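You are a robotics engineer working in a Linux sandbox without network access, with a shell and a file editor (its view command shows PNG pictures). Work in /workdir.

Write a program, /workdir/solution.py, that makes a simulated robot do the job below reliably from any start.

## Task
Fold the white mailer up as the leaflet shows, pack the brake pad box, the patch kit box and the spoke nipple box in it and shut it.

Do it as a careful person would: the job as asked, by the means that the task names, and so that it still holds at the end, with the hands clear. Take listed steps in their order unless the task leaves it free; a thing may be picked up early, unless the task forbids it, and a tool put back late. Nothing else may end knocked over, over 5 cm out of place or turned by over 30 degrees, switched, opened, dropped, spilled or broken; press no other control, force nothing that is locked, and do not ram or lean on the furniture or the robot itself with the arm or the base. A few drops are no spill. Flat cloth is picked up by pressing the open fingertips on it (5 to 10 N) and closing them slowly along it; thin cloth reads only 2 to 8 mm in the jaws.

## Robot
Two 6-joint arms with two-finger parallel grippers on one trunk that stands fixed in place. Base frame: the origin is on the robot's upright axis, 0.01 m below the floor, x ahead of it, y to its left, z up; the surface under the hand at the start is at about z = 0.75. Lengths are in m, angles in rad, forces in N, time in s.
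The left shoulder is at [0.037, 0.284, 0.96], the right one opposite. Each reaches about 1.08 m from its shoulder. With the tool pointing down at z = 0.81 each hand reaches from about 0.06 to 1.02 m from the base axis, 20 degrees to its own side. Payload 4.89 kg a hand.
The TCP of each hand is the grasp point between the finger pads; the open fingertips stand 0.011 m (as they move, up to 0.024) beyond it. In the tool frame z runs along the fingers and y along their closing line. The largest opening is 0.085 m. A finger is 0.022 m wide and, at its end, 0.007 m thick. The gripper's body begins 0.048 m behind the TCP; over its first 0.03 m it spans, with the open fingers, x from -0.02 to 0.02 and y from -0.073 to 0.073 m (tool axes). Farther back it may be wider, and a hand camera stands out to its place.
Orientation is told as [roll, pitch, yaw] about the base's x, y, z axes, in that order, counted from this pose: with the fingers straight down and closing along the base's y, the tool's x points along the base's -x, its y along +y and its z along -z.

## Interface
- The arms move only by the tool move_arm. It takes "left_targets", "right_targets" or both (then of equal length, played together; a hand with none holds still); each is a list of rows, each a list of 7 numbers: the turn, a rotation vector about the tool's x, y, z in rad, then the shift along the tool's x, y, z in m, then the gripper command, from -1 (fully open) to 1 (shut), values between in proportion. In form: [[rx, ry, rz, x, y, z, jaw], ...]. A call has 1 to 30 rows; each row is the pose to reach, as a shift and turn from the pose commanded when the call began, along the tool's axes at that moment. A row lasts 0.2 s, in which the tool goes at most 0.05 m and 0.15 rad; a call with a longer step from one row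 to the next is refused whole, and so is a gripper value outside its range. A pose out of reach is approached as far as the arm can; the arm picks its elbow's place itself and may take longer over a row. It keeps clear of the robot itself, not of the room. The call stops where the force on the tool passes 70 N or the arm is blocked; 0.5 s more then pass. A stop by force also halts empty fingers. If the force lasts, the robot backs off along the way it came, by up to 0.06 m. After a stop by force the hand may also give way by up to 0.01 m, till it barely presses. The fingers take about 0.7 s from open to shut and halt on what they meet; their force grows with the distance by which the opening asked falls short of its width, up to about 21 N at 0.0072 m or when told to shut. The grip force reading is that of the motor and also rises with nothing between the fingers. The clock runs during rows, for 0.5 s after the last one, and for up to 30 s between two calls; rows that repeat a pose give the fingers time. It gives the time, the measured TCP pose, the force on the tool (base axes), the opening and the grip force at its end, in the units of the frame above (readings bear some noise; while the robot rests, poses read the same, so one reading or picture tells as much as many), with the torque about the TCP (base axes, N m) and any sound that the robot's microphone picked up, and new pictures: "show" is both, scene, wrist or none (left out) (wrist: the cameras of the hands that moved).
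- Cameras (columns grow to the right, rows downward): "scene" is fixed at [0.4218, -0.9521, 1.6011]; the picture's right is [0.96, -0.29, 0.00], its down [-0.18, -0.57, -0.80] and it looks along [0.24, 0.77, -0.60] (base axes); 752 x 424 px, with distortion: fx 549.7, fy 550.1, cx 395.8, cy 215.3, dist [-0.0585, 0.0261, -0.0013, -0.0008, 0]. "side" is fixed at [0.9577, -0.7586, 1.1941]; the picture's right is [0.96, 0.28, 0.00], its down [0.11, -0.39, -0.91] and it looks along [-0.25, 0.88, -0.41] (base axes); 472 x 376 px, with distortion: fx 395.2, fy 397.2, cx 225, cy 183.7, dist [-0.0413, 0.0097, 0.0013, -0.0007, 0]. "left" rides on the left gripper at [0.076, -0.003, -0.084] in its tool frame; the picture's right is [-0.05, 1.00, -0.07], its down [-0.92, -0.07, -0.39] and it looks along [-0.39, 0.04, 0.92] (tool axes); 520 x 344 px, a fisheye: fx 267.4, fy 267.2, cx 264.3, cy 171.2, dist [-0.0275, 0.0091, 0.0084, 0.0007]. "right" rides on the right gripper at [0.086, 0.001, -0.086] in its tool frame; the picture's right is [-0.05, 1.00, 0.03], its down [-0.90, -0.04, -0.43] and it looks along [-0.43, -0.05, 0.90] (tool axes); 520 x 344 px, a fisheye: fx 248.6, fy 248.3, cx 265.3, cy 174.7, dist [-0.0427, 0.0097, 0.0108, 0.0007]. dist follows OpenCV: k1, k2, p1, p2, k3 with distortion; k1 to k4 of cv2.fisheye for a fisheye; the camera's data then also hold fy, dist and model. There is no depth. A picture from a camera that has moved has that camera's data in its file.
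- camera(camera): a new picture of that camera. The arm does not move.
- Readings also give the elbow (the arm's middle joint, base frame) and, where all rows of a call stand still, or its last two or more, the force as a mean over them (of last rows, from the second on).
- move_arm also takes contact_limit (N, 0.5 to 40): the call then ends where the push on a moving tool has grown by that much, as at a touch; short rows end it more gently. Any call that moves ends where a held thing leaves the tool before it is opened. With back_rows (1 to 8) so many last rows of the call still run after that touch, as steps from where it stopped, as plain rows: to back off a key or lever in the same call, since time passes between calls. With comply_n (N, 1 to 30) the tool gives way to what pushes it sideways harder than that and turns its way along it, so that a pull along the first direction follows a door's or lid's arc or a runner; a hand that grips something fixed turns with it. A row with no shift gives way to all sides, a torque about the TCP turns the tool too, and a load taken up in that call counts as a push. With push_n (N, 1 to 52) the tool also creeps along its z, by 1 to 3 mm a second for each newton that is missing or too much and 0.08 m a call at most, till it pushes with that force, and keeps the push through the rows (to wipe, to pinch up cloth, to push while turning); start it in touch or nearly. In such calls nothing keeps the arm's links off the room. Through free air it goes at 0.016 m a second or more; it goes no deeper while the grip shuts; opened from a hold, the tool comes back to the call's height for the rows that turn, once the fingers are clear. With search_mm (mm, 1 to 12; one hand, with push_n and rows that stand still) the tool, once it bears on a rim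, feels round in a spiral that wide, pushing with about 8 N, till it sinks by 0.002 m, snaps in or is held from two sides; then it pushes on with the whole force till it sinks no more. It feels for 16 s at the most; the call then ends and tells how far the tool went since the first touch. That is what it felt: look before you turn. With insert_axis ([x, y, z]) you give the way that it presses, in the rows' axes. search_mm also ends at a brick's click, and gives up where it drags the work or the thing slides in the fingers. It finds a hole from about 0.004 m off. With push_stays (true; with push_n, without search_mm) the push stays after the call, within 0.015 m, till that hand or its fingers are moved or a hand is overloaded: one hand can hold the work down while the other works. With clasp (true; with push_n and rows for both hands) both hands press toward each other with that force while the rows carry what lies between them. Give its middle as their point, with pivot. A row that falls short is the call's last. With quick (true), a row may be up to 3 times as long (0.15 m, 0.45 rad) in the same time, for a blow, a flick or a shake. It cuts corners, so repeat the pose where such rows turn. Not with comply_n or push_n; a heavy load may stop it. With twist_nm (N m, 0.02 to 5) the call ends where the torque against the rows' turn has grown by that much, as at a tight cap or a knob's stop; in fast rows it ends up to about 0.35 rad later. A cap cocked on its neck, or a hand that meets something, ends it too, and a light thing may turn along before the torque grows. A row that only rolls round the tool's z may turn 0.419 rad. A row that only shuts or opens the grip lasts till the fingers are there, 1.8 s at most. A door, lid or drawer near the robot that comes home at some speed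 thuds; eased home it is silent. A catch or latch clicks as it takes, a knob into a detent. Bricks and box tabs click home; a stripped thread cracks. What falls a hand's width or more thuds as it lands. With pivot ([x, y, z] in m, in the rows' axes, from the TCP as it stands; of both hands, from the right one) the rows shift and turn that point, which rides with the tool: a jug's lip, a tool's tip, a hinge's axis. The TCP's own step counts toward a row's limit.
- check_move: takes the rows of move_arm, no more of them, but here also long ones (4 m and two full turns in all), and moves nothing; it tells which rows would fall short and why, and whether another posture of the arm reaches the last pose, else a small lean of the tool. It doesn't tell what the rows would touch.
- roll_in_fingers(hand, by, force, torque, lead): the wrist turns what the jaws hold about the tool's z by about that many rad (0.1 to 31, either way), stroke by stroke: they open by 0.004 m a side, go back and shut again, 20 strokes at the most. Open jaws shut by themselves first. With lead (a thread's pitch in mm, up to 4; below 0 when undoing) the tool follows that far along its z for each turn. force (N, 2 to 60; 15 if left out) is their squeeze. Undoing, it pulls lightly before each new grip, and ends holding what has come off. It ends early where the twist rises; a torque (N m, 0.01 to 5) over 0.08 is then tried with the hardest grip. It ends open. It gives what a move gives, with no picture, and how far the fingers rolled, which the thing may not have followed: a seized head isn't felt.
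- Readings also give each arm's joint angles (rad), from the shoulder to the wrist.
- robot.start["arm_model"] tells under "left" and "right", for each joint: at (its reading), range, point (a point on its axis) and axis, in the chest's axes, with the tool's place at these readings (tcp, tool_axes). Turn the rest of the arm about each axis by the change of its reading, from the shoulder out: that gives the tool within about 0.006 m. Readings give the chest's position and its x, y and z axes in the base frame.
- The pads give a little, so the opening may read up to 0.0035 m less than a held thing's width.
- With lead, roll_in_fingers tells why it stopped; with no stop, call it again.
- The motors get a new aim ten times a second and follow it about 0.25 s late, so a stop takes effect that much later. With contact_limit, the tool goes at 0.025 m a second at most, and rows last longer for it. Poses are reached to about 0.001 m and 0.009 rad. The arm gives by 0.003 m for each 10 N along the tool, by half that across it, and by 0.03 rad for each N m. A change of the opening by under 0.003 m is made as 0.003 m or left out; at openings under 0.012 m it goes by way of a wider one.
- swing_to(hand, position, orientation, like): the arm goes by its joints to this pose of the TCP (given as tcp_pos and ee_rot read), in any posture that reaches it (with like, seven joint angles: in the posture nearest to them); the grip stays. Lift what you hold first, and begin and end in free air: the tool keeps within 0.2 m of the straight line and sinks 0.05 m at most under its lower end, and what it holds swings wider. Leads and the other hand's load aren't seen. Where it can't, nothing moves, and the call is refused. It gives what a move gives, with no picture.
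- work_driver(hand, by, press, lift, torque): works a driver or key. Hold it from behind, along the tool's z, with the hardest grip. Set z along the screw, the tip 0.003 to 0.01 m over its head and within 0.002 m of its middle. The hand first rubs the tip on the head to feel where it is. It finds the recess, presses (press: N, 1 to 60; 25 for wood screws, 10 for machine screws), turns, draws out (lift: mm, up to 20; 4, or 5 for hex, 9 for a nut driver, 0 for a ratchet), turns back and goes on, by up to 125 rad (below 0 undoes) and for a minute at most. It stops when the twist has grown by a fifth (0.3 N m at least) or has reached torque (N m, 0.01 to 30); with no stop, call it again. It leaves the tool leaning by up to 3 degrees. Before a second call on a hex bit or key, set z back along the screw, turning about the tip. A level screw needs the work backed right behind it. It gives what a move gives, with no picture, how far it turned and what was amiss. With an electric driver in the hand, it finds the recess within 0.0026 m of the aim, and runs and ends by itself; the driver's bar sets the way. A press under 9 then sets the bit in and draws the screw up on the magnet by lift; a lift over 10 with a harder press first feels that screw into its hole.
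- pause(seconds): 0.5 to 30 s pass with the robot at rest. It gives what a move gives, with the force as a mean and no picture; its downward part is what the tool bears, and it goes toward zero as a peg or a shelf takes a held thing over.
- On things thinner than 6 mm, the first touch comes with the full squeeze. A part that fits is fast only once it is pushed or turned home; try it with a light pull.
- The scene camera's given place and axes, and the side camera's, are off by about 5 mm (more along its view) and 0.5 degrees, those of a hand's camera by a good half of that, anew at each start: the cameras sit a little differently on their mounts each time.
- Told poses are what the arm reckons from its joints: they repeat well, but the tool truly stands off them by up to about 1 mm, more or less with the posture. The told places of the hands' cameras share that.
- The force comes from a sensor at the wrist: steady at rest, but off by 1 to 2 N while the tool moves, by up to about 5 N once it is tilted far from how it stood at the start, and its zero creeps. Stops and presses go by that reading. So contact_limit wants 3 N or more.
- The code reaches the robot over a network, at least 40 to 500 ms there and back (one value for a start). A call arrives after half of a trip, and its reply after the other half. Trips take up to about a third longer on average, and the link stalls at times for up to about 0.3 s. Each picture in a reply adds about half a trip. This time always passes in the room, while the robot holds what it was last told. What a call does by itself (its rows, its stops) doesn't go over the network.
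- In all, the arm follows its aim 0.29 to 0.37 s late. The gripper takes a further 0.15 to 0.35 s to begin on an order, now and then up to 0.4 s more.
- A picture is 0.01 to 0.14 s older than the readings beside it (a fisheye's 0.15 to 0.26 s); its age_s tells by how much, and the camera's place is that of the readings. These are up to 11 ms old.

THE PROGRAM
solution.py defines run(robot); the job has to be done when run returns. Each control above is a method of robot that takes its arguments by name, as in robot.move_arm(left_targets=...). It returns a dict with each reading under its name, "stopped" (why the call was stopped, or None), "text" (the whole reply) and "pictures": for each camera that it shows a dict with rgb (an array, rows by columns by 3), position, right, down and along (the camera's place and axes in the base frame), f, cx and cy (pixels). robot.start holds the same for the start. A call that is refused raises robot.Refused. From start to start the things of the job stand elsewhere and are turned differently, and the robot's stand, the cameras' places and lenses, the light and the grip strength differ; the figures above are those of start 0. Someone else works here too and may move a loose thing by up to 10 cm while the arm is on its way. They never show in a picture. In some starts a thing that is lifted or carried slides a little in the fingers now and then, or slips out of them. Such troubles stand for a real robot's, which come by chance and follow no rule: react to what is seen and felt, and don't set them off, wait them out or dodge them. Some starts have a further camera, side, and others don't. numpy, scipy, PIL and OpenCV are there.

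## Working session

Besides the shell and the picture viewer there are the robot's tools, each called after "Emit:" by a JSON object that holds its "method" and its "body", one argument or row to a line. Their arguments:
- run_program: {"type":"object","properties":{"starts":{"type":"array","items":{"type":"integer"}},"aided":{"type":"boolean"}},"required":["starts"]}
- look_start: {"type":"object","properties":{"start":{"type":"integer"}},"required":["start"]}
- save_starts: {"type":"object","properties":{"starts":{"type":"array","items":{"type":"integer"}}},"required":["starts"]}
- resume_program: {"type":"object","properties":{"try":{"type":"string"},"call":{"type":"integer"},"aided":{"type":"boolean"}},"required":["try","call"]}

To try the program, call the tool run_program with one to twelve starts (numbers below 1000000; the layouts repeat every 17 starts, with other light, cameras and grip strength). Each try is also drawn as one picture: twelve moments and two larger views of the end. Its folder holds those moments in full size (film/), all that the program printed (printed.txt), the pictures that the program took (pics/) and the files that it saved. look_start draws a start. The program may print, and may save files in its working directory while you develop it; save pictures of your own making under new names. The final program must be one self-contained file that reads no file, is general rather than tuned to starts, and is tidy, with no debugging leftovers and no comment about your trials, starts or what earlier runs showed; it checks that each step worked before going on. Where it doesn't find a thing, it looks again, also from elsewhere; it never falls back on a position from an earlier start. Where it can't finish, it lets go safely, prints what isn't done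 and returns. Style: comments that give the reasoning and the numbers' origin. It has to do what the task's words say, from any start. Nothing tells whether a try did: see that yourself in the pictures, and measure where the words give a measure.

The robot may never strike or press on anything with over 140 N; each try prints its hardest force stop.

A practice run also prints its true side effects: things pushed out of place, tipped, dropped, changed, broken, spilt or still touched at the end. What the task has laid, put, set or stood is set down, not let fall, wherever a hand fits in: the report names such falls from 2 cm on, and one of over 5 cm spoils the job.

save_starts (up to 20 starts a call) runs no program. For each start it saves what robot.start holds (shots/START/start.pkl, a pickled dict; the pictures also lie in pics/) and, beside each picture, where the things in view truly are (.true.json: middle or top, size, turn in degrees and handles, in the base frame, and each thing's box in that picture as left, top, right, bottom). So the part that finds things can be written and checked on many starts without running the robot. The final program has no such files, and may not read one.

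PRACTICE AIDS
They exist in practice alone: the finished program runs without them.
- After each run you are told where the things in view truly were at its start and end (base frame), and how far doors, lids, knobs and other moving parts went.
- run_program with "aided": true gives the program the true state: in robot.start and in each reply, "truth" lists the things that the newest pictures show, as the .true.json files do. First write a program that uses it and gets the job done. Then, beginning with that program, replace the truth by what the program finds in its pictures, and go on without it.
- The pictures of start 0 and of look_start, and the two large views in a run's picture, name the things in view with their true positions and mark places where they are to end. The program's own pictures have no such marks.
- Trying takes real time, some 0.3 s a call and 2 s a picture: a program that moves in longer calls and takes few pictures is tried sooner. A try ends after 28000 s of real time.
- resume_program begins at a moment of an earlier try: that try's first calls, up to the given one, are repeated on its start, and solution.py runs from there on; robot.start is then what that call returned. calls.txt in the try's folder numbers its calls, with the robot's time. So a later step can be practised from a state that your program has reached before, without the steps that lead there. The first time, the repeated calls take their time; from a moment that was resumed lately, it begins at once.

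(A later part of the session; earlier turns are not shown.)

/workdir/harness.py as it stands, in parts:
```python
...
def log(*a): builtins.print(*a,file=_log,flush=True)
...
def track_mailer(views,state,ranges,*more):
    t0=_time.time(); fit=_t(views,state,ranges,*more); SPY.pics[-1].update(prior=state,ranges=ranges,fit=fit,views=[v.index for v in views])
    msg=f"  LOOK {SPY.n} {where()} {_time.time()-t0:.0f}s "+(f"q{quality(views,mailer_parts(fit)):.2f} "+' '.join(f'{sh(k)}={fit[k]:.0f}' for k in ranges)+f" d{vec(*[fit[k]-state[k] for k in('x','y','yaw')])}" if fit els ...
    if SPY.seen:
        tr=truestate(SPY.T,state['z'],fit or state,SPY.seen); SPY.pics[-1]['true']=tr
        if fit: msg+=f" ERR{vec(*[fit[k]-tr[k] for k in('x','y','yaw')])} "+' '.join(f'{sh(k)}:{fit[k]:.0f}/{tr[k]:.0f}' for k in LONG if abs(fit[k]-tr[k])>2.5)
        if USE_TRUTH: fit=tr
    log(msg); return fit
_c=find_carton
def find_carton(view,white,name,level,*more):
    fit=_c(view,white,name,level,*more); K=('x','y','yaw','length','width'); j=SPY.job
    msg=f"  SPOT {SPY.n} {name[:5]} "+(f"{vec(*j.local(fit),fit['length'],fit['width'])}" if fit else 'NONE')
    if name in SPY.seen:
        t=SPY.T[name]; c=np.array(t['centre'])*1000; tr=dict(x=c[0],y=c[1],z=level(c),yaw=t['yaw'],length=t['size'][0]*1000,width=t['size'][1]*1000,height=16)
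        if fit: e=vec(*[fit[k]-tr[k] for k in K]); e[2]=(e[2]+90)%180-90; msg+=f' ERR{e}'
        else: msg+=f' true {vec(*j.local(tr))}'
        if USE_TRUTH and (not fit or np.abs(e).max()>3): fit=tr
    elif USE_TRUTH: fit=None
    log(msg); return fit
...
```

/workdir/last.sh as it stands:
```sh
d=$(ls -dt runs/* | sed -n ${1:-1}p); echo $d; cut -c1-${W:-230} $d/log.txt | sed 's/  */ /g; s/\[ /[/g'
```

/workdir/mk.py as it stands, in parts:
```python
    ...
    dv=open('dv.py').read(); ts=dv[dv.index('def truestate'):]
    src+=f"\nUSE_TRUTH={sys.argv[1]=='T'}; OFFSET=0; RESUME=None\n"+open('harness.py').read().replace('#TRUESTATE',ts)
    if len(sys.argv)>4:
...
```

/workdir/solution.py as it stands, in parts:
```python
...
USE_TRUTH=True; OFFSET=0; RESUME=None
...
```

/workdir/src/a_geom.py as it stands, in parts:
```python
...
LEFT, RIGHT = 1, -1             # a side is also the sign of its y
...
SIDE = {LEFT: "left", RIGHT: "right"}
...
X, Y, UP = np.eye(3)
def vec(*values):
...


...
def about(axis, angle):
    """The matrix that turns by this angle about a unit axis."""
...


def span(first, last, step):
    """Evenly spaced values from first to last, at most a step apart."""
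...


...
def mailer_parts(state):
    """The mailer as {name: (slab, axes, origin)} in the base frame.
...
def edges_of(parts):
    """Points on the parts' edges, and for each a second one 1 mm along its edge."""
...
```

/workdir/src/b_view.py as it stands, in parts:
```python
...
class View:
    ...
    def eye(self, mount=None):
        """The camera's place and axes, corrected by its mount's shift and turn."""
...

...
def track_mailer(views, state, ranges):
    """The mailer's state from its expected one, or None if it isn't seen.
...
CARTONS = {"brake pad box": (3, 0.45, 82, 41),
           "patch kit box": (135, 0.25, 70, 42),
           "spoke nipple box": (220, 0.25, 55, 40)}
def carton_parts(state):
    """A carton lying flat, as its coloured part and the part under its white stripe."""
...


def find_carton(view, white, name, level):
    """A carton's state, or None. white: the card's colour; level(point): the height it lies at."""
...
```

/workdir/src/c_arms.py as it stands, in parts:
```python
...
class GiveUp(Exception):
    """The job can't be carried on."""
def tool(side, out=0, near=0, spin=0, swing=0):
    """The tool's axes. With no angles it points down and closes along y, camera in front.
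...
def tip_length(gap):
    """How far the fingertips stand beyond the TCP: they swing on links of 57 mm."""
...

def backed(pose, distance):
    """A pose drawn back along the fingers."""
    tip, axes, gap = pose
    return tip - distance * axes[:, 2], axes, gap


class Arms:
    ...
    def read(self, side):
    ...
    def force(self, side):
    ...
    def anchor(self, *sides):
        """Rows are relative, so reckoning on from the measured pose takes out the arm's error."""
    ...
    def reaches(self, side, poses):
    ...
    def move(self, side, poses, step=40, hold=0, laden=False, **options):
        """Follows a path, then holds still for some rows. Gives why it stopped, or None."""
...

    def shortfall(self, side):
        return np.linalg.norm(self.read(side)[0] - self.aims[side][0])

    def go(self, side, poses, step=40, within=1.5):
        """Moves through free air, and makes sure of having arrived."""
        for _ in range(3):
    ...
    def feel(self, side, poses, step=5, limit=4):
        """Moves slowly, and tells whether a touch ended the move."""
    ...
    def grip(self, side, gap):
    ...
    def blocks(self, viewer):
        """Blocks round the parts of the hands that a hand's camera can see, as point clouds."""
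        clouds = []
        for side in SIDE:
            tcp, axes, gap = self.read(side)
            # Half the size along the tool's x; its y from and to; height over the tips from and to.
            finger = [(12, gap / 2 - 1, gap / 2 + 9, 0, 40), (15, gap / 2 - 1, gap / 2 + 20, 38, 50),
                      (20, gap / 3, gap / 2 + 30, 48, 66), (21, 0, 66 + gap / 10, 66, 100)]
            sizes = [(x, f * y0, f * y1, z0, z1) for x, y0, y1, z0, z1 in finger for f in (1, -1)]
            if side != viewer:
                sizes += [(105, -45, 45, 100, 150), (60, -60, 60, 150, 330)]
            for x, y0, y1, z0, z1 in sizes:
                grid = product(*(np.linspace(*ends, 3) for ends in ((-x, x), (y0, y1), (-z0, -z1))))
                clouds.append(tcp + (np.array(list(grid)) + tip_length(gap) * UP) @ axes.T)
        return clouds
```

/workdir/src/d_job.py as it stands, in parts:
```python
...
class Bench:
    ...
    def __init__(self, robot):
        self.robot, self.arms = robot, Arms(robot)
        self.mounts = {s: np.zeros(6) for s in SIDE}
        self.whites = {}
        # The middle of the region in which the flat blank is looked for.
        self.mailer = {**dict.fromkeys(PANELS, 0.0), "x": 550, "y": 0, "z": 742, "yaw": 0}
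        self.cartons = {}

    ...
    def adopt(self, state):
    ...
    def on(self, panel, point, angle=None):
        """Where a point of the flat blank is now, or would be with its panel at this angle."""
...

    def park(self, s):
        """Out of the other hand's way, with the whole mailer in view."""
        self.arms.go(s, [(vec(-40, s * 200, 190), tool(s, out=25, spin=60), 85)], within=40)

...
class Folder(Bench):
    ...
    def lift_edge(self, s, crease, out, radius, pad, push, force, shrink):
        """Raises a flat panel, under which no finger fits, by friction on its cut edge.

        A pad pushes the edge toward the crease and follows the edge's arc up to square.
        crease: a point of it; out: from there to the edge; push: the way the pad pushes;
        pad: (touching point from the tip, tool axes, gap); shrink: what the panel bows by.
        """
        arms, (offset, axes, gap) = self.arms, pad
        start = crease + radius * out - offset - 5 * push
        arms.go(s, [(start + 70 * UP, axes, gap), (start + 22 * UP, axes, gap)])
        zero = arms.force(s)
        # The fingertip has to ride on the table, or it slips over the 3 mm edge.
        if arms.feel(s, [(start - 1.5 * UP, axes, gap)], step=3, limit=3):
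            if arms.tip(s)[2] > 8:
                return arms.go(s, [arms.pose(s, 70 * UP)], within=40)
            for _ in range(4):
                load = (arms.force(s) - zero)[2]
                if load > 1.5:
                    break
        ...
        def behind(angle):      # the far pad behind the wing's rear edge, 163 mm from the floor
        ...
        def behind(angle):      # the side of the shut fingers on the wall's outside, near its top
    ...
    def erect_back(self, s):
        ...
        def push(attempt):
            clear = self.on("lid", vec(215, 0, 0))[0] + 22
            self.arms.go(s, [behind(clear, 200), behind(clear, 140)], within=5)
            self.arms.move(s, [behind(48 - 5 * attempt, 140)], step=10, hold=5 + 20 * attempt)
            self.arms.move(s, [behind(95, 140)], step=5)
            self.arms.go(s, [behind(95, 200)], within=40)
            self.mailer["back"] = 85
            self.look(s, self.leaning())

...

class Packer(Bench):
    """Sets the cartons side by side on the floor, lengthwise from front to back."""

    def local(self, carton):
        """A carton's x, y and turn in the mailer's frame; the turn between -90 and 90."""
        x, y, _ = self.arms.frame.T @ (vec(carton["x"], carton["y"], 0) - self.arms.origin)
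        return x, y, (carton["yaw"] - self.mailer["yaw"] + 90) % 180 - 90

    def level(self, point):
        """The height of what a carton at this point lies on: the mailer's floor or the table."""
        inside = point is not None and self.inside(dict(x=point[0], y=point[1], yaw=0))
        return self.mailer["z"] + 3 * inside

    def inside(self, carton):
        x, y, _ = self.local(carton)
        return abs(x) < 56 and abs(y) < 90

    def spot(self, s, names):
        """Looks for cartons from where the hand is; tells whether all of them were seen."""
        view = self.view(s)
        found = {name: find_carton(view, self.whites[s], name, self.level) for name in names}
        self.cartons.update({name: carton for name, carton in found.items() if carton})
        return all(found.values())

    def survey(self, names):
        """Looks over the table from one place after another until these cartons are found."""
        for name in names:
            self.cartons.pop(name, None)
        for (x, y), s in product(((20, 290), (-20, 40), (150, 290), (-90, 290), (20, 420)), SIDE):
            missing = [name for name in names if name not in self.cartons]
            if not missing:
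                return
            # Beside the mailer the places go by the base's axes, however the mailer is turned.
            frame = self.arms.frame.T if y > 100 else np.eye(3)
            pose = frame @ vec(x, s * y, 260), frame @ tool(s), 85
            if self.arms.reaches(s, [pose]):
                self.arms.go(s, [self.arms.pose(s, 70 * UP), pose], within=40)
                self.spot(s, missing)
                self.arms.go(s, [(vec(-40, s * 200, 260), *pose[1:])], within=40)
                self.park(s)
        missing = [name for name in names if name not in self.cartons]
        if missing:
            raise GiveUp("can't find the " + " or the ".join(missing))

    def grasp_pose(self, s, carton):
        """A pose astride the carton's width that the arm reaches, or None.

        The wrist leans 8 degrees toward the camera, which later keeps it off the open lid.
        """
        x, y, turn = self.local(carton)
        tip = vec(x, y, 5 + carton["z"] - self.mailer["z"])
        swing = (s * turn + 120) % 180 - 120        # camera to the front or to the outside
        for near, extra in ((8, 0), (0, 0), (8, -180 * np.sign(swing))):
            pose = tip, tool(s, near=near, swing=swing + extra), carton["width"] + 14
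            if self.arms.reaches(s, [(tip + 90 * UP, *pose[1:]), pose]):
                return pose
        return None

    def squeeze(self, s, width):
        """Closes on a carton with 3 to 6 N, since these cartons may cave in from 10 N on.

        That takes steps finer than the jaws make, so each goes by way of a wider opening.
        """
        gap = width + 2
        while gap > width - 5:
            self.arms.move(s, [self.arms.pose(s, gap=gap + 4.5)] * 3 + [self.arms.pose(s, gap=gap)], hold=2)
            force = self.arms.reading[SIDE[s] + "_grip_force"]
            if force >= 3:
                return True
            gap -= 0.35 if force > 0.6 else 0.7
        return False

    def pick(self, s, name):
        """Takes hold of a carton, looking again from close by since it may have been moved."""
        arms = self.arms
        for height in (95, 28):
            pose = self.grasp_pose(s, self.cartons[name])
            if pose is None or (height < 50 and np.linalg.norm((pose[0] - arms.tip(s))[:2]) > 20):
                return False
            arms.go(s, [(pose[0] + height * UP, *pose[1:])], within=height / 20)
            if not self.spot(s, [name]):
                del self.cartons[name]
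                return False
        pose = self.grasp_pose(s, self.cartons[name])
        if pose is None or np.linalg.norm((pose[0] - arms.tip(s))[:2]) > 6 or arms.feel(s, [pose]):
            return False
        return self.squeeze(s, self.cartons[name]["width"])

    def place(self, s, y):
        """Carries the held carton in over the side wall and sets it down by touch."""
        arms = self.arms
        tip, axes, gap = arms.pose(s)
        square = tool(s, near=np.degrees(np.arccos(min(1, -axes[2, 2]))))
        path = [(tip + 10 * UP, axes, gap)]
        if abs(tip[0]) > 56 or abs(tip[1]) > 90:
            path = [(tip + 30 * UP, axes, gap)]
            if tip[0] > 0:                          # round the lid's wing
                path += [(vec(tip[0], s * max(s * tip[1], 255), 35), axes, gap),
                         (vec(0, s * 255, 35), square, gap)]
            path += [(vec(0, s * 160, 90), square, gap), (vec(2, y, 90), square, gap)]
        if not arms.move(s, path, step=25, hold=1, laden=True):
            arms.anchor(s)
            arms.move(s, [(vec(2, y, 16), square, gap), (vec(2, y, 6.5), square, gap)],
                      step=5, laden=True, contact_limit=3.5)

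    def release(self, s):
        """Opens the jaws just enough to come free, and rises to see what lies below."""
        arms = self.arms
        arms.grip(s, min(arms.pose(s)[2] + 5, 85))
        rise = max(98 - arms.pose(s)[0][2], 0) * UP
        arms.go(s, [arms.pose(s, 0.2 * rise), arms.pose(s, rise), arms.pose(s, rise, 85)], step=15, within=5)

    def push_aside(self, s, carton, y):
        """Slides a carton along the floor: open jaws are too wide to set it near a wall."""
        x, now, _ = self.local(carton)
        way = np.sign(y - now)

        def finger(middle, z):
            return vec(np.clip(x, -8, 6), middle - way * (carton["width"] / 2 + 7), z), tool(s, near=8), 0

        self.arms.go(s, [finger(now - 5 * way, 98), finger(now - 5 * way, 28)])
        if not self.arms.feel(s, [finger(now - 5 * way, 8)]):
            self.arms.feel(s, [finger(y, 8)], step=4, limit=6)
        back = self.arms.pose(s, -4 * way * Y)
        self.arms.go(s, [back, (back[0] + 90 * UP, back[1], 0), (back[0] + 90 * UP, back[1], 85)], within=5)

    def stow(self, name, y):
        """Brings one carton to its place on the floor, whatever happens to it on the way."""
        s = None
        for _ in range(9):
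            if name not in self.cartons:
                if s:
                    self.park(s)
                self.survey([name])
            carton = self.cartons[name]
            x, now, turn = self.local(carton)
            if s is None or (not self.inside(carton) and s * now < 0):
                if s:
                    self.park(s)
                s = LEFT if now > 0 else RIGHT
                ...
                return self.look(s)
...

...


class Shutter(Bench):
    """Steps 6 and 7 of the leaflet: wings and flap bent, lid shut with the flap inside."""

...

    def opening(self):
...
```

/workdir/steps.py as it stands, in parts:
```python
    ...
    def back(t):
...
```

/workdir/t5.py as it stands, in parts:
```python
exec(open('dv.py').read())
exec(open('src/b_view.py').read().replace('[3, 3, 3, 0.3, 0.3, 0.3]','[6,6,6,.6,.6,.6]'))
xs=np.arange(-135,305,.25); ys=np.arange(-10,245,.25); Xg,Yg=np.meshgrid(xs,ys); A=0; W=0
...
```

```bash
cd /workdir && python3 - <<'E'
import re
def sub(f,a,b):
    s=open(f).read(); assert s.count(a)==1,(f,a,s.count(a)); open(f,'w').write(s.replace(a,b))
sub('src/c_arms.py','''    def shortfall(self, side):
        return np.linalg.norm(self.read(side)[0] - self.aims[side][0])
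''','''    def shortfall(self, side):
        """How far the tool is from its aim, beyond the 0.5 mm per N that arm and pads give."""
        distance = np.linalg.norm(self.read(side)[0] - self.aims[side][0])
        return distance - 0.5 * np.linalg.norm(self.force(side))
''')
sub('src/d_job.py','''            clear = self.on("lid", vec(215, 0, 0))[0] + 22
            self.arms.go(s, [behind(clear, 200), behind(clear, 140)], within=5)
''','''            x, _, z = self.on("lid", vec(215, 0, 0))       # level with the wing's upper edge
            self.arms.go(s, [behind(x + 22, 200), behind(x + 22, min(z - 14, 140))], within=5)
''')
sub('harness.py',"        if USE_TRUTH: fit=tr\n    log(msg); return fit\n_c","""        if USE_TRUTH and (not fit or np.hypot(fit['x']-tr['x'],fit['y']-tr['y'])>4 or abs(fit['yaw']-tr['yaw'])>2 or any(abs(fit[k]-tr[k])>10 for k in ranges)): fit=tr; msg+=' VISIONFAIL'
    log(msg); return fit
_c""")
sub('harness.py',"np.abs(e).max()>3): fit=tr","np.abs(e).max()>5): fit=tr; msg+=' VISIONFAIL'")
E
cat > ed.py <<'E'
def sub(f,a,b):
    f={'a':'src/a_geom.py','b':'src/b_view.py','c':'src/c_arms.py','d':'src/d_job.py','h':'harness.py'}.get(f,f)
    s=open(f).read(); assert s.count(a)==1,(f,a,s.count(a)); open(f,'w').write(s.replace(a,b))
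E
python3 mk.py T
```

```text
(no output)
```

Emit:
{"method": "run_program", "body": {
  "starts": [0],
  "aided": true
}}

```text
start 0: the program ran to its end; ended at 572 s after 307 calls; force stops 0; side effects: mailer hangs over the edge; picture: runs/030_start0/film.png
truly, at the start (base frame, m): white mailer middle [0.609, 0.014, 0.751], turned -75.0 degrees; brake pad box middle [0.556, 0.347, 0.758], turned 41.0 degrees; white mailer inside top [0.613, 0.015, 0.753], turned -75.0 degrees; patch kit box middle [0.716, -0.285, 0.757], turned -100.0 degrees; spoke nipple box middle [0.855, -0.164, 0.758], turned -88.0 degrees; white mailer left wall top middle [0.568, 0.171, 0.751], turned to 0.0 degrees (shut 90.0, open 0.0); white mailer left inner wall middle [0.559, 0.205, 0.751], turned to 0.0 degrees (shut 90.0, open 0.0); white mailer left outer wall middle [0.577, 0.136, 0.751], turned to -0.0 degrees (shut 90.0, open 0.0); white mailer left back ear middle [0.665, 0.148, 0.751], turned to 0.0 degrees (shut 90.0, open 0.0); white mailer left front ear middle [0.495, 0.103, 0.751], turned to -0.0 degrees (shut 90.0, open 0.0); white mailer left lid wing middle [0.753, 0.162, 0.751], turned to 0.0 degrees (shut 90.0, open 0.0); white mailer back wall middle [0.695, 0.037, 0.751], turned to -0.0 degrees (shut 90.0, open 0.0); white mailer front wall middle [0.523, -0.008, 0.751], turned to -0.0 degrees (shut 90.0, open 0.0); white mailer right inner wall middle [0.659, -0.176, 0.751], turned to 0.0 degrees (shut 90.0, open 0.0); white mailer lid middle [0.78, 0.059, 0.751], turned to -0.0 degrees (shut 90.0, open 0.0); white mailer right wall top middle [0.65, -0.142, 0.751], turned to 0.0 degrees (shut 90.0, open 0.0)
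truly, at the end (base frame, m): white mailer middle [0.54, -0.085, 0.751], turned -114.0 degrees; brake pad box middle [0.558, -0.04, 0.761], turned -23.0 degrees; white mailer inside top [0.544, -0.086, 0.753], turned -114.0 degrees; patch kit box middle [0.716, -0.285, 0.757], turned -100.0 degrees; spoke nipple box middle [0.855, -0.164, 0.758], turned -88.0 degrees; white mailer tuck flap middle [0.615, -0.119, 0.952], turned to -0.0 degrees (shut 90.0, open 0.0); white mailer left lid wing middle [0.645, -0.015, 0.87], turned to 1.4 degrees (shut 90.0, open 0.0); white mailer lid middle [0.601, -0.112, 0.87], turned to -10.2 degrees (shut 90.0, open 0.0); white mailer left wall top middle [0.577, -0.002, 0.816], turned to 93.4 degrees (shut 90.0, open 0.0); white mailer left inner wall middle [0.576, -0.006, 0.784], turned to 86.0 degrees (shut 90.0, open 0.0); white mailer left outer wall middle [0.579, 0.001, 0.784], turned to 89.6 degrees (shut 90.0, open 0.0); white mailer left front ear middle [0.549, 0.01, 0.782], turned to 89.5 degrees (shut 90.0, open 0.0); white mailer left back ear middle [0.606, -0.016, 0.783], turned to 89.5 degrees (shut 90.0, open 0.0); white mailer right lid wing middle [0.558, -0.209, 0.87], turned to -0.0 degrees (shut 90.0, open 0.0); white mailer front wall middle [0.489, -0.061, 0.783], turned to 90.2 degrees (shut 90.0, open 0.0); white mailer back wall middle [0.592, -0.108, 0.784], turned to 89.6 degrees (shut 90.0, open 0.0)
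truly, parts that move: white mailer left wall top turns from 90 (shut) to 0 (open) degrees: 0 at the start, 0 to 94.3 on the way, 93.4 at the end; white mailer left inner wall turns from 90 (shut) to 0 (open) degrees: 0 at the start, 0 to 102.4 on the way, 86 at the end; white mailer left outer wall turns from 90 (shut) to 0 (open) degrees: -0 at the start, -0 to 90.3 on the way, 89.6 at the end; white mailer left back ear turns from 90 (shut) to 0 (open) degrees: 0 at the start, -27.1 to 154.2 on the way, 89.5 at the end; white mailer left front ear turns from 90 (shut) to 0 (open) degrees: -0 at the start, -16.9 to 162.3 on the way, 89.5 at the end; white mailer left lid wing turns from 90 (shut) to 0 (open) degrees: 0 at the start, -1.1 to 5.2 on the way, 1.4 at the end; white mailer back wall turns from 90 (shut) to 0 (open) degrees: -0 at the start, -0 to 92.4 on the way, 89.6 at the end; white mailer front wall turns from 90 (shut) to 0 (open) degrees: -0 at the start, -0 to 144 on the way, 90.2 at the end
Stopped, because packing the brake pad box didn't work. Not done: packing it, shutting it
```

```bash
cd /workdir && W=200 sh last.sh | awk '/^\[1[4-9][0-9]|^\[[2-9][0-9][0-9]/{p=1} p||/LOOK|STOP/'
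```

```text
[22|44] lift_edge:718 l[181.6 97.3 4.1] F[0.1 0.2 0. ] g85.0/0 STOP the force on the tool changed by as much
 LOOK 32 lift_back:756 0s q0.49 B=33 Lid=1 d[0.6 -1.2 0. ] ERR[-0.3 -0.4 -0.1] 
 LOOK 50 lift_front:763 0s q0.50 F=45 d[2.4 0.3 -0.5] ERR[-1.1 0.2 -0.2] 
 LOOK 64 overbend_back:789 0s q0.39 B=85 Lid=-5 d[1.6 -0.6 -0.1] ERR[-0.7 -0.1 -0.2] rbE:-1/-12
 LOOK 70 overbend_front:803 0s q0.37 F=85 d[2.5 1.6 -0.8] ERR[-1.8 0.8 -0.2] lW:2/-0 rfE:-2/-5 rbE:-1/-12
 LOOK 78 fold_tray:940 0s q0.39 F=89 B=82 Lid=-6 d[0.9 -0.4 0. ] ERR[-0.9 1.2 -0. ] lW:3/-0 rfE:-2/-5 rbE:-1/-12
 LOOK 84 fold_ear:839 1s q0.40 B=77 Lid=-9 lbE=87 d[-0.7 -0.4 -0.1] ERR[-1.5 0.9 -0.1] rfE:-2/-5 rbE:-1/-12
 LOOK 90 fold_ear:839 1s q0.42 B=78 Lid=-9 lfE=91 d[0.4 -0.4 0.1] ERR[-1.1 0.5 -0.1] rfE:-2/-5 rbE:-1/-12
 LOOK 94 fold_tray:944 1s q0.40 F=85 B=76 Lid=-6 d[1.2 0.2 -0.2] ERR[-0.1 0.7 -0.2] 
 LOOK 100 fold_tray:940 0s q0.44 F=90 B=75 Lid=-7 d[0.9 -0.8 -0. ] ERR[-0.3 0. -0. ] rfE:-3/-5
 LOOK 106 fold_ear:839 1s q0.46 B=74 Lid=-9 rbE=88 d[-0.1 0. -0. ] ERR[-0.3 -0.1 -0.1] rfE:-3/-5
 LOOK 112 fold_ear:839 1s q0.47 B=74 Lid=-9 rfE=91 d[-0.2 0.5 0. ] ERR[-0.5 0.2 -0.1] 
[114|268] lift_edge:718 r[-0.1 -243.6 1.1] F[0.3 0. 0.4] g0.0/17 STOP the force on the tool changed by as much
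 LOOK 124 lift:858 1s q0.42 rO=38 rT=8 rI=-1 d[-0. -0.3 -0. ] ERR[-0.6 -0. -0.1] 
 LOOK 128 fold_tray:944 1s q0.43 F=85 B=75 Lid=-10 d[-1.3 1.4 -0.1] ERR[-1.8 1.6 -0.3] 
 LOOK 134 fold_tray:940 1s q0.45 F=89 B=75 Lid=-10 d[0.6 -1.4 -0.5] ERR[-1. 0.3 -0.2] 
[136|306] lift_edge:718 l[-0. 243.7 1.3] F[-0. 0.4 0.5] g0.0/17 STOP the force on the tool changed by as much
[140|312] lift_edge:732 l[1.1 237.3 1.3] F[1. 5.9 2.2] g0.0/11 white=[1 -3 3]-0/0 
[142|321] lift_edge:739 l[-0.2 103.6 132. ] F[0.1 1.7 -0.6] g0.0/11 lO=81 lT=13 lI=7 white=[1 -1 3]-0/0 
[143|323] lift_edge:740 l[-0.3 187.1 100.8] F[-0.3 0.9 0. ] g0.0/11 lO=47 lT=8 lI=2 
[144|325] lift_edge:742 l[-0.2 196.9 147.3] F[-0.4 0.7 -0.8] g0.0/17 lT=6 
[145|327] park:611 l[-39.7 200.1 190.7] F[0.7 2. -1.3] g85.0/0 lO=38 
 LOOK 146 lift:858 1s q0.40 lO=39 lT=7 lI=-2 d[-0. -0.4 -0.2] ERR[-1.3 0. -0.4] lI:-2/1
[147|330] push:870 l[92.3 110.6 134.3] F[-0.2 0.6 -0.2] g85.0/0 
[148|334] push:871 l[6. 110.1 139.8] F[0.9 1. -0.3] g85.0/1 B=92 Lid=1 lbE=88 
[149|336] push:872 l[53.3 110.3 139.7] F[-0.5 0.5 -0.6] g85.0/0 B=86 Lid=-7 lbE=85 
[150|338] push:873 l[53. 110.3 199.7] F[-0.1 0.4 -1. ] g85.0/0 
[151|340] park:611 l[-40. 200. 191.2] F[0.8 1.8 -1.1] g85.0/0 B=84 
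 LOOK 152 push:875 1s q0.38 B=85 Lid=-9 d[0.1 0.5 0.2] ERR[-1.4 0.5 -0.2] lI:-2/1
[153|344] roll_side:894 l[-2.7 244.5 57.4] F[-0.3 0.8 -0.3] g51.9/0 
[154|347] roll_side:895 l[-2.5 127.9 120.9] F[0.2 1.8 -0.7] g51.5/0 lbE=89 lO=85 lT=10 lI=5 
[155|350] roll_side:896 l[-1.8 74.8 73.6] F[-0.4 0.2 1.7] g51.9/0 lO=90 lT=75 lI=12 
[156|354] roll_side:900 l[-2. 82.5 15.2] F[-0.7 -0.1 1.3] g30.8/0 lT=93 lI=68 
[157|360] roll_side:901 l[-2. 89.9 18.5] F[0.2 0.6 -0.9] g13.7/1 lT=77 lI=102 
[158|361] roll_side:903 l[-1.9 89.7 18.2] F[0.3 0. -0.8] g9.4/21 lT=79 
[159|363] roll_side:905 l[-2. 89.9 18.3] F[0.1 0.7 -0.7] g30.4/0 lI=100 
[160|365] roll_side:906 l[-2.2 90.1 88.6] F[-0. 0.3 -0.8] g30.4/0 
[161|366] seat_side:912 l[-2.7 86.5 80.5] F[0.4 1. -0.1] g0.0/17 
[162|370] seat_side:913 l[-2.8 86.4 68.4] F[-2.9 -0.1 21.6] g0.0/12 lT=92 lI=88 click, click 
[163|371] seat_side:914 l[-3. 87.3 108.2] F[0.2 0.8 -1.2] g0.0/17 
[164|374] park:611 l[-40.2 200.3 190.8] F[0.9 1.5 -1.4] g85.0/0 B=88 
 LOOK 165 roll:930 1s q0.35 lO=89 lT=88 lI=90 B=88 Lid=-8 d[0.6 -0.4 -0. ] ERR[-0.7 0. -0.3] lT:88/92 lI:90/87
[166|376] let_go:694 r[-56.2 -21. 38.2] F[-1.3 0.4 -0.7] g34.7/0 
[167|377] let_go:696 r[-56.5 -46.5 86.9] F[-1. 0.2 -0.9] g34.7/0 
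[168|379] park:611 r[-40.5 -199.9 190.6] F[-1.3 0.8 -0.8] g85.0/0 
 LOOK 169 fold_tray:944 1s q0.37 F=89 B=89 Lid=-9 d[0.3 -0.2 0.2] ERR[-0.6 -0. -0.1] lT:89/92 lI:90/87 rI:-1/1
[170|382] hold_front:687 l[-57.8 73.8 111. ] F[1. 3.3 -1. ] g39.8/0 
[171|383] hold_front:688 l[-56.6 22. 37.7] F[0.8 2.8 -0.9] g39.8/0 
[172|385] hold_front:689 l[-56.7 21.2 38.5] F[0.8 2.5 -1. ] g2.7/16 
[173|386] hold_front:690 l[-55.7 21.6 38.1] F[0.3 3.5 3.8] g2.7/16 
[174|387] park:611 r[-40.6 -199.8 189.5] F[-1.4 0.5 -0.7] g85.0/0 
 LOOK 175 fold_tray:940 1s q0.41 F=90 B=89 Lid=-9 d[0.6 0.3 -0.5] ERR[-0.3 0.1 -0.2] lbE:86/90 lT:89/92 lI:90/87 rI:-1/1
[176|391] roll_side:894 r[-2.7 -245. 57.4] F[-0.1 -0.2 -0.2] g52.3/0 
[177|394] roll_side:895 r[-2.8 -127.9 120.5] F[-0.3 -0.4 -0.5] g51.9/0 rO=84 rT=13 rI=5 
[178|397] roll_side:896 r[-2.9 -74.3 73.7] F[-1. 0.4 1.1] g52.3/0 rbE=90 rO=90 rT=74 rI=12 
[179|401] roll_side:900 r[-2.5 -81.6 16.2] F[0. 2. 3.4] g30.4/1 rT=99 rI=61 
[180|406] roll_side:901 r[-2.3 -89.3 17.3] F[-0.5 1.7 -3.1] g13.3/7 rT=70 rI=106 
[181|407] roll_side:903 r[-2.6 -90.2 17. ] F[0.1 0.6 -4. ] g9.4/21 rI=109 
[182|409] roll_side:905 r[-2.7 -90.1 18. ] F[-0. 0.3 -0.5] g30.4/0 rT=78 rI=101 
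[183|410] roll_side:906 r[-3.4 -90.4 88.6] F[-0.4 -0. -0.8] g30.4/0 
[184|412] seat_side:912 r[-2.9 -87. 79.7] F[0. 0.2 -0.4] g0.0/15 
[185|416] seat_side:913 r[-2.8 -85.8 68. ] F[-5. 3.2 18.4] g0.0/15 rT=95 rI=86 click, click 
[186|417] seat_side:914 r[-3.1 -86.8 109.3] F[0. 0.1 -0.6] g0.0/15 
[187|419] park:611 r[-39.1 -200.4 189.8] F[-0.9 0.5 -0.6] g85.0/0 
 LOOK 188 roll:930 1s q0.39 rO=89 rT=89 rI=93 B=89 Lid=-8 d[-0.9 0.2 0.6] ERR[-1. 0.1 -0.2] lbE:86/90 lT:88/92 lI:90/87 rT:89/94 rI:93/86
[189|422] let_go:694 l[-55.8 21.5 36.3] F[0.5 2.4 -0.9] g34.7/0 
[190|423] let_go:696 l[-55.8 47.4 85.3] F[0.5 2.3 -1.5] g34.7/0 
[191|425] park:611 l[-39.4 200.2 189.5] F[0.8 1.4 -1.3] g85.0/0 
 LOOK 192 fold_tray:944 2s q0.32 F=90 B=89 Lid=-8 d[-0.5 1.2 0.1] ERR[-1.6 1.3 -0.1] lT:88/92 lI:90/87 rbE:87/90 rT:88/94 rI:91/86
[194|430] survey:983 l[82.4 277.7 260.5] F[-0.4 0.4 -0.3] g85.0/0 
 SPOT 195 brake [12.5 339.1 28.2 85.5 42.9] ERR[-0. 1.1 -0.2 -0.5 -0.1]
 SPOT 195 patch NONE true [30.6 -313.7 67.4] VISIONFAIL
 SPOT 195 spoke NONE true [192.6 -225.9 79.4] VISIONFAIL
[196|432] survey:985 l[-40.2 200.2 260.5] F[0.1 1. -0.2] g85.0/0 
[197|435] park:611 l[-39.6 199.8 189.6] F[0.5 1.9 -0.8] g85.0/0 
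[199|438] pick:1026 l[12.3 339.7 100.4] F[-0.4 0.9 -0.8] g56.9/0 
 SPOT 200 brake [12.1 340.3 28.5 85.2 42.2] ERR[-0.7 2.2 0.1 -0.8 -0.8]
[202|441] pick:1026 l[11.5 340.5 33.1] F[-0.5 0.7 -0.6] g56.9/0 brake=[-32 294 10]28/0 
 SPOT 203 brake [-31.2 297. 28.7 85.2 42.7] ERR[3.5 7.5 0.3 -0.8 -0.3] VISIONFAIL
[205|443] release:1055 l[12.4 339.9 33.4] F[-0.5 0.7 -0.9] g61.6/0 brake=[-40 286 10]28/0 
[206|445] release:1057 l[11.9 340.4 97.6] F[-0.5 0.6 -0.2] g85.0/0 
 SPOT 207 brake [-40.1 287.9 28.5 82.5 42.8] ERR[-0.2 1.6 0.1 -3.5 -0.2]
[209|448] pick:1026 l[-40.2 287.4 100.6] F[0.2 0.7 -0.8] g57.3/0 
 SPOT 210 brake [-40.8 286.8 28.3 84.8 42.5] ERR[-0.6 0.4 -0.1 -1.2 -0.5]
[212|450] pick:1026 l[-40.2 286.7 32.7] F[-0.4 0.5 -0.8] g57.3/0 
 SPOT 213 brake [-40.4 287.2 28.3 86. 42.4] ERR[-0.4 0.9 -0.1 0. -0.6]
[215|452] pick:1031 l[-41.2 287.1 6. ] F[-0.4 0.6 -0.4] g57.3/0 
[216|454] squeeze:1012 l[-40.8 287.4 5.6] F[-0.8 0.4 -0.6] g44.5/0 
[217|457] squeeze:1012 l[-40.8 287.4 5.6] F[-0.8 0.6 -0.8] g44.5/0 
[218|459] squeeze:1012 l[-40.7 287.3 5.4] F[-0.8 0.3 -0.7] g43.3/0 
[219|461] squeeze:1012 l[-40.8 287.3 5.3] F[-0.5 0.5 -1. ] g42.9/1 
[220|463] squeeze:1012 l[-40.8 287.4 5.3] F[-0.7 0.7 -0.8] g42.9/2 
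[221|466] squeeze:1012 l[-40.8 287.4 5.3] F[-0.7 0.7 -0.9] g42.9/2 
[222|469] squeeze:1012 l[-40.9 287.4 5.8] F[-0.6 0.8 -0.8] g42.9/2 
[223|471] squeeze:1012 l[-40.9 287.4 5.8] F[-0.6 1. -0.7] g42.9/4 
[224|474] place:1047 l[0.2 15. 89.9] F[-0.4 1.3 -1.3] g42.9/3 brake=[0 15 90]0/0 
[225|479] place:1049 l[2.2 16.5 11.5] F[-0.5 1. -1.1] g42.9/3 brake=[2 17 13]-1/0 STOP the force on the tool changed by as much
[226|480] release:1055 l[2.1 16.5 12. ] F[-0.4 0.7 -0.7] g45.6/0 
[227|483] release:1057 l[2.7 16.4 98.3] F[-0.2 0.9 -0.8] g85.0/0 
 SPOT 228 brake [4.1 16.9 -0.4 82.1 41.7] ERR[2. 0.8 0.2 -3.9 -1.3]
[229|485] push_aside:1067 l[3.8 -15.5 27.7] F[-0.7 1. -0.7] g0.0/17 
[230|487] push_aside:1068 l[3.9 -16.5 7.9] F[-1. 1.1 -0.7] g0.0/17 
[231|490] push_aside:1069 l[4.4 23.5 8.6] F[-0.5 0.2 -1.1] g0.0/17 white=[2 6 3]-1/0 brake=[2 58 13]0/0 
[232|492] push_aside:1071 l[4.8 19.9 95. ] F[-0.6 1.3 -1.3] g77.2/0 
 SPOT 233 brake [3.4 58.6 0.8 84.6 41.7] ERR[1.2 1.4 0.4 -1.4 -1.3]
[235|494] pick:1026 l[3.3 58.4 103.1] F[-0.4 0.5 -1.4] g56.6/0 
 SPOT 236 brake [3.2 58.1 0.5 82.9 41.8] ERR[1.2 0.9 0.1 -3.1 -1.2]
[238|496] pick:1026 l[4.2 59. 44.3] F[0.7 1.4 7. ] g67.5/4 lT=94 lI=86 white=[-11 -15 3]-7/0 brake=[-6 36 13]-6/0 
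[239|498] pick:1026 l[2.3 56.6 35.3] F[1.2 1.5 4.1] g65.9/1 white=[-16 -19 3]-9/0 brake=[-9 30 13]-8/0 
[240|499] pick:1026 l[2.3 58.2 37.6] F[-1.4 0.2 3.2] g65.1/1 
 SPOT 241 brake [1.3 44.9 -7.8 75. 42.6] ERR[7.2 16.5 -0.2 -11. -0.4] VISIONFAIL
[243|501] release:1055 l[2.3 58.4 37.7] F[-1.4 -0.1 3.5] g69.4/1 white=[-16 -17 4]-8/0 brake=[-9 32 13]-7/0 
[244|504] release:1057 l[2.5 59.1 96.9] F[-0.8 0.9 -0.4] g85.0/0 B=90 
 SPOT 245 brake [-5.7 48.6 -7.6 84. 41.3] ERR[-0.4 15.6 -1. -2. -1.7] VISIONFAIL
[247|506] pick:1026 l[-8.4 32.6 103.3] F[-0.4 1.5 -0.9] g57.3/0 
 SPOT 248 brake [-6.5 34.3 -7.3 81.8 41.6] ERR[1.9 1.5 -0.7 -4.2 -1.4]
[250|509] pick:1026 l[-6.1 34.2 39.4] F[1.4 1.1 4.5] g64.4/2 white=[-32 -40 3]-16/0 brake=[-19 8 13]-15/0 
[251|510] pick:1026 l[-7. 33.8 37.7] F[1.4 1. 4.5] g64.7/2 
 SPOT 252 brake NONE true [-20.4 8.2 -14.6] VISIONFAIL
[254|513] release:1055 l[-7.4 33.9 38. ] F[-1.4 -0.2 4. ] g69.0/1 white=[-34 -39 3]-16/0 brake=[-21 9 13]-15/0 
[255|515] release:1057 l[-6.9 34.4 96.9] F[-0.9 0.9 -0.7] g85.0/0 
 SPOT 256 brake [-14.9 24.5 -14.9 82.9 41.4] ERR[2.8 15.1 -0.3 -3.1 -1.6] VISIONFAIL
[258|516] pick:1026 l[-21.5 10.2 102.8] F[-0.2 1.6 -0.6] g57.3/0 
 SPOT 259 brake [-17.3 10.3 -14.5 80.6 41.7] ERR[3.6 0.8 0.1 -5.4 -1.3] VISIONFAIL
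[261|518] pick:1026 l[-20.8 10.8 42.9] F[0.7 1.9 5.5] g66.3/3 white=[-53 -59 3]-23/0 brake=[-34 -12 13]-22/0 
[262|520] pick:1026 l[-21.6 9.9 35.7] F[0.2 1.7 4.3] g66.7/2 white=[-56 -60 3]-24/0 brake=[-37 -14 13]-23/0 
[263|521] pick:1026 l[-20.9 10.5 38. ] F[-1. 2. 3.3] g66.3/2 
 SPOT 264 brake NONE true [-36.6 -13.8 -22.6] VISIONFAIL
[266|524] release:1055 l[-21. 10.1 38. ] F[-0.7 1.5 3.7] g71.0/2 brake=[-36 -12 13]-23/0 
[267|526] release:1057 l[-21. 10.5 97.2] F[-0.6 1.4 -0.7] g85.0/0 white=[-55 -58 3]-24/0 
 SPOT 268 brake [-28.1 2.5 -22.3 81.8 42. ] ERR[4.7 14.8 -0.7 -4.2 -1. ] VISIONFAIL
[270|528] pick:1026 l[-36.4 -10.2 102.7] F[-0.3 1.6 -1. ] g57.3/0 
 SPOT 271 brake [-32.5 -11.5 -22.1 80. 41.8] ERR[3.5 0.2 -0.5 -6. -1.2] VISIONFAIL
[273|530] pick:1026 l[-34.6 -10.5 43.9] F[0.4 2.3 6.6] g67.9/4 Lid=-9 white=[-74 -74 3]-30/0 brake=[-51 -30 13]-29/0 
[274|531] pick:1026 l[-36.8 -11.1 35.4] F[1.4 1.6 4.5] g66.7/2 white=[-80 -77 3]-32/0 brake=[-56 -32 13]-31/0 
[275|532] pick:1026 l[-37.1 -10.7 37. ] F[-1.4 2.5 3.4] g66.7/2 
 SPOT 276 brake NONE true [-56.1 -32. -29.6] VISIONFAIL
[278|534] release:1055 l[-37.1 -10.9 37.5] F[-0.8 1.5 3.6] g71.4/1 white=[-80 -75 3]-32/0 
[279|536] release:1057 l[-37.3 -11.1 97.6] F[-0.7 1.5 -0.7] g85.0/0 brake=[-55 -30 13]-30/0 
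 SPOT 280 brake [-51.3 -31.9 -30.2 82.5 42.7] ERR[3.6 -0.9 -0.6 -3.5 -0.3]
[282|539] pick:1026 l[-51.1 -31.6 100.3] F[-0.3 1.1 -1. ] g57.3/0 
 SPOT 283 brake [-52.6 -31.2 -30. 80.8 42.1] ERR[2.2 -0.5 -0.4 -5.2 -0.9] VISIONFAIL
[285|541] pick:1026 l[-54.4 -30.8 36.1] F[-0.6 1.4 -0.5] g57.3/0 white=[-76 -67 3]-32/0 brake=[-53 -26 13]-31/0 
 SPOT 286 brake [-50. -26.5 -29.4 80.5 41.5] ERR[2.7 -0.3 1.2 -5.5 -1.5] VISIONFAIL
[288|543] pick:1031 l[-53.8 -29.9 31.2] F[-0.7 1.1 -0.3] g57.3/0 STOP the force on the tool changed by as much
[289|545] release:1055 l[-54.1 -29.9 31.4] F[-0.3 1. -0.5] g62.0/0 white=[-75 -65 3]-33/0 brake=[-51 -23 13]-31/0 
[290|547] release:1057 l[-53.9 -28.9 98.4] F[-0.5 1.1 -0.7] g85.0/0 
 SPOT 291 brake [-46.8 -24. -30.7 78.6 41.9] ERR[4.2 -0.2 -0.1 -7.4 -1.1] VISIONFAIL
[293|550] pick:1026 l[-50.6 -23.5 103.1] F[-0.5 1.1 -1. ] g57.3/0 
 SPOT 294 brake [-47.5 -23.7 -30.7 80. 42. ] ERR[3.5 -0.1 -0.1 -6. -1. ] VISIONFAIL
[296|552] pick:1026 l[-50.2 -22.5 42.2] F[1. 1.8 5.3] g66.3/2 white=[-97 -80 3]-38/0 brake=[-69 -40 13]-36/0 
[297|553] pick:1026 l[-51.7 -23.4 35.9] F[1.2 1.7 4.3] g66.7/2 white=[-99 -82 3]-37/0 brake=[-72 -42 13]-36/0 
[298|554] pick:1026 l[-51.8 -22.1 37.7] F[-0.3 2. 3.8] g66.3/2 
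 SPOT 299 brake [-55.2 -34.2 -35.7 74. 43. ] ERR[14.3 11. -0.1 -12. 0. ] VISIONFAIL
[301|557] release:1055 l[-52.2 -22.4 37.6] F[-0.1 0.5 3.8] g70.6/1 white=[-98 -80 3]-37/0 brake=[-70 -40 13]-36/0 
[302|559] release:1057 l[-51.8 -22.3 96.7] F[-0.4 1.4 -0.5] g84.6/0 
 SPOT 303 brake [-58.9 -29.3 -35.3 79.1 41.5] ERR[8.6 13. 0.3 -6.9 -1.5] VISIONFAIL
[304|561] withdraw:1239 l[-51.8 -22.3 96.7] F[-0.4 1.2 -0.6] g84.6/0 
[305|566] withdraw:1240 l[-62.9 -15.8 195.6] F[-0.7 1.2 -1.3] g84.6/0 
[306|567] withdraw:1239 r[-40.7 -201.4 188.8] F[-1.1 0. -0.6] g85.0/0 
[307|572] withdraw:1240 r[-40.5 -244. 279.1] F[-0.6 0.3 -0.9] g85.0/0 
```

```bash
cd /workdir && python3 - <<'E'
from ed import sub
s=open('src/d_job.py').read()
a=s.index('class Packer'); b=s.index('class Shutter')
new='''class Packer(Bench):
    """Sets the cartons side by side on the floor, lengthwise from front to back."""

    def local(self, carton):
        """A carton's x, y and turn in the mailer's frame; the turn between -90 and 90."""
        x, y, _ = self.arms.frame.T @ (vec(carton["x"], carton["y"], 0) - self.arms.origin)
        return x, y, (carton["yaw"] - self.mailer["yaw"] + 90) % 180 - 90

    def outline(self, parts):
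        return (edges_of(parts)[0] - self.arms.origin) @ self.arms.frame

    def inside(self, carton):
        x, y, _ = self.local(carton)
        return abs(x) < 56 and abs(y) < 90

    def excess(self, carton):
        """The shift that takes a carton out of the strips where wings and flap come down."""
        points = self.outline(carton_parts(carton))
        return (np.maximum(vec(-48, -78, -99) - points.min(0), 0)
                - np.maximum(points.max(0) - vec(99, 78, 99), 0))

    def level(self, point):
        """The height of what a carton at this point lies on: the mailer's floor or the table."""
        inside = point is not None and self.inside(dict(x=point[0], y=point[1], yaw=0))
        return self.mailer["z"] + 3 * inside

    def spot(self, s, names, view=None):
        """Looks for cartons from where the hand is; tells whether all of them were seen."""
        view = view or self.view(s)
        for name in names:
            self.cartons[name] = find_carton(view, self.whites[s], name, self.level)
        return all(self.cartons[name] for name in names)

    def inspect(self, s, names):
        """Looks straight down into the tray, so that the walls hide none of the floor."""
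        self.arms.go(s, [(vec(0, 0, 150), tool(s), 85)], within=40)
        view = self.view(s)
        self.adopt(track_mailer([view], self.mailer, {}) or self.mailer)
        return self.spot(s, names, view)

    def survey(self, names):
        """Looks over the table from one place after another until these cartons are found."""
        places = list(product(((20, 290), (-20, 40), (150, 290), (-90, 290), (20, 420)), SIDE))
        while missing := [name for name in names if not self.cartons[name]]:
            if not places:
                raise GiveUp("the " + " and the ".join(missing) + " can't be found")
            (x, y), s = places.pop(0)
            # Beside the mailer the places go by the base's axes, however the mailer is turned.
            frame = self.arms.frame.T if y > 100 else np.eye(3)
            pose = frame @ vec(x, s * y, 260), frame @ tool(s), 85
            if self.arms.reaches(s, [pose]):
                self.arms.go(s, [self.arms.pose(s, 70 * UP), pose], within=40)
                self.spot(s, missing)
                self.park(s, (vec(-40, s * 200, 260), *pose[1:]))

    def grasp_pose(self, s, name):
        """A pose astride the carton's width that is in reach and has room, or None.

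        The wrist leans 8 degrees toward the camera, which later keeps it off the open lid.
        """
        carton = self.cartons[name]
        x, y, turn = self.local(carton)
        others = [carton_parts(other) for other in self.cartons.values() if other and other != carton]
        obstacles = np.vstack([self.outline(parts) for parts in (mailer_parts(self.mailer), *others)])
        swing = (s * turn + 120) % 180 - 120        # camera to the front or to the outside
        for extra, near in product((0, -180 * np.sign(swing)), (8, 0)):
            pose = vec(x, y, 4.5), tool(s, near=near, swing=swing + extra), carton["width"] + 14
            way = [(pose[0] + height * UP, *pose[1:]) for height in span(95, 0, 20)]
            if not any(touches(step, obstacles) for step in way) and self.arms.reaches(s, way):
                return pose
        return None

    def squeeze(self, s, width):
        """Closes on a carton with 3 to 7 N, since these cartons may cave in from 10 N on.

        The force grows by 3 to 6 N per mm. That takes steps finer than the jaws make, so
        each goes by way of a wider opening.
        """
        gap = width + 1
        while gap > width - 5:
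            self.arms.move(s, [self.arms.pose(s, gap=gap + 4.5)] * 3 + [self.arms.pose(s, gap=gap)], hold=2)
            force = self.arms.reading[SIDE[s] + "_grip_force"]
            if force >= 3.3:
                return True
            gap -= (6.5 - force) / 6
        return False

    def pick(self, s, name):
        """Takes hold of a carton, looking again from close by since it may have been moved."""
        arms = self.arms
        for height, drift in ((95, np.inf), (28, 20), (0, 6)):
            pose = self.grasp_pose(s, name)
            if pose is None or np.linalg.norm((pose[0] - arms.tip(s))[:2]) > drift:
                return False
            if height:
                arms.go(s, [(pose[0] + height * UP, *pose[1:])], within=height / 15)
                if not self.spot(s, [name]):
                    return False
        arms.feel(s, [pose])
        return arms.tip(s)[2] < 9 and self.squeeze(s, self.cartons[name]["width"])

    def place(self, s, name, side, room):
        """Carries the held carton in over the side wall and sets it down by touch.

        side: LEFT, RIGHT or 0 for the middle; room: how far from the middle its inner edge
        is to lie. The hand is too wide to stand near a wall, so there it leans 20 degrees
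        toward the middle and sets the carton on that edge.
        """
        arms, width = self.arms, self.cartons[name]["width"]
        tip, axes, gap = arms.pose(s)
        square = tool(s, near=np.degrees(np.arccos(min(1, -axes[2, 2]))))
        path = [(tip + 30 * UP, axes, gap)]
        if tip[0] > 0:                              # round the lid's wing
            path += [(vec(tip[0], s * max(s * tip[1], 255), 35), axes, gap),
                     (vec(0, s * 255, 35), square, gap)]
        path += [(vec(0, s * 160, 90), square, gap), (vec(2, 0, 90), square, gap)]
        if arms.move(s, path, step=25, hold=1, laden=True):
            return
        arms.anchor(s)
        held = find_carton(self.view(s), self.whites[s], name, lambda _: self.mailer["z"] + 90 - tip[2])
        lean = about(X, 20 * side)
        goal = vec(2, side * room, 3) + lean @ vec(0, side * width / 2, tip[2])
        if not arms.move(s, [(goal + 80 * UP, lean @ square, gap)], laden=True):
            arms.move(s, [(goal - 1.5 * UP, lean @ square, gap)], step=5, laden=True, contact_limit=3.5)

    def release(self, s):
        """Opens the jaws just enough to come free, and rises."""
        arms = self.arms
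        arms.grip(s, min(arms.pose(s)[2] + 7, 85))
        rise = max(98 - arms.pose(s)[0][2], 0) * UP
        arms.go(s, [arms.pose(s, 0.2 * rise), arms.pose(s, rise)], step=15, within=40)

    def stow(self, name, side, room):
        """Brings one carton into the tray, whatever happens to it on the way."""
        s = None
        for _ in range(9):
            if not self.cartons[name]:
                self.survey([name])
            carton = self.cartons[name]
            nearer = LEFT if self.local(carton)[1] > 0 else RIGHT
            if s and (s != nearer or self.inside(carton)):
                self.park(s)
            if self.inside(carton):
                return
            s = nearer
            if self.pick(s, name):
                self.place(s, name, side, room)
            self.release(s)
            over_tray = np.abs(self.arms.tip(s)[:2]).max() < 90
            if not (self.inspect if over_tray else self.spot)(s, [name]):
                self.park(s)
        raise GiveUp(f"packing the {name} didn't work")

    def pack(self):
        self.survey(list(CARTONS))
        # The outer two leave room for the last carton and a finger on either side of it.
        room = list(self.cartons.values())[-1]["width"] / 2 + 10
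        for name, side in zip(CARTONS, (LEFT, RIGHT, 0)):
            self.stow(name, side, room)


'''
open('src/d_job.py','w').write(s[:a]+new+s[b:])
sub('d','self.cartons = {}','self.cartons = dict.fromkeys(CARTONS)')
sub('d','''    def park(self, s):
        """Out of the other hand's way, with the whole mailer in view."""
        self.arms.go(s, [(vec(''','''    def park(self, s, *way):
        """Out of the other hand's way, with the whole mailer in view."""
        self.arms.go(s, [*way, (vec(''')
sub('d','''        arms.go(s, [(start + 70 * UP, axes, gap), (start + 22 * UP, axes, gap)])
''','''        # Coming from over the panel, the finger nudges aside a carton that lies in its place.
        arms.go(s, [(start - 20 * out + 70 * UP, axes, gap)], within=40)
        arms.go(s, [(start + reach * out + 10 * UP, axes, gap) for reach in (-20, -20, -5, 6, 6, 0)], step=20)
''')
sub('c','''def backed(''','''def hand_boxes(gap):
    """Boxes round a hand, as two opposite corners in the tool's axes from the fingertips.
    The last two are its camera and its wrist."""
    # Half the size along x; y from and to; the height over the tips from and to.
    finger = [(12, gap / 2 - 1, gap / 2 + 9, 0, 40), (15, gap / 2 - 1, gap / 2 + 20, 38, 50),
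              (20, gap / 3, gap / 2 + 30, 48, 66), (21, 0, 66 + gap / 10, 66, 100)]
    boxes = [((-x, f * y0, -z0), (x, f * y1, -z1)) for x, y0, y1, z0, z1 in finger for f in (1, -1)]
    return np.array(boxes + [((-56, -45, -100), (105, 45, -150)), ((-60, -60, -150), (60, 60, -330))])


def touches(pose, points):
    """Whether a hand at this pose would touch any of the points."""
    tip, axes, gap = pose
    local = (points - tip) @ axes
    return any(((local > box.min(0)) & (local < box.max(0))).all(1).any() for box in hand_boxes(gap))


def backed(''')
s=open('src/c_arms.py').read()
a=s.index("            # Half the size along the tool's x; its y"); b=s.index('        return clouds')
s=s[:a]+'''            for box in hand_boxes(gap)[:-2 if side == viewer else None]:
                grid = np.array(list(product(*np.linspace(*box, 3).T)))
                clouds.append(tcp + (grid + tip_length(gap) * UP) @ axes.T)
'''+s[b:]
open('src/c_arms.py','w').write(s)
sub('h',"if USE_TRUTH and (not fit or np.abs(e).max()>5): fit=tr; msg+=' VISIONFAIL'\n    elif USE_TRUTH: fit=None","if fit and np.abs(e).max()>5: msg+=' VISIONOFF'\n    elif fit: msg+=' NOTSEEN'")
E
python3 mk.py T "j.find_blank()
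global touches
_t=touches
touches=lambda p,o:_t(p,o[o[:,2]>5]) 
j.pack()"
```

```text
(no output)
```

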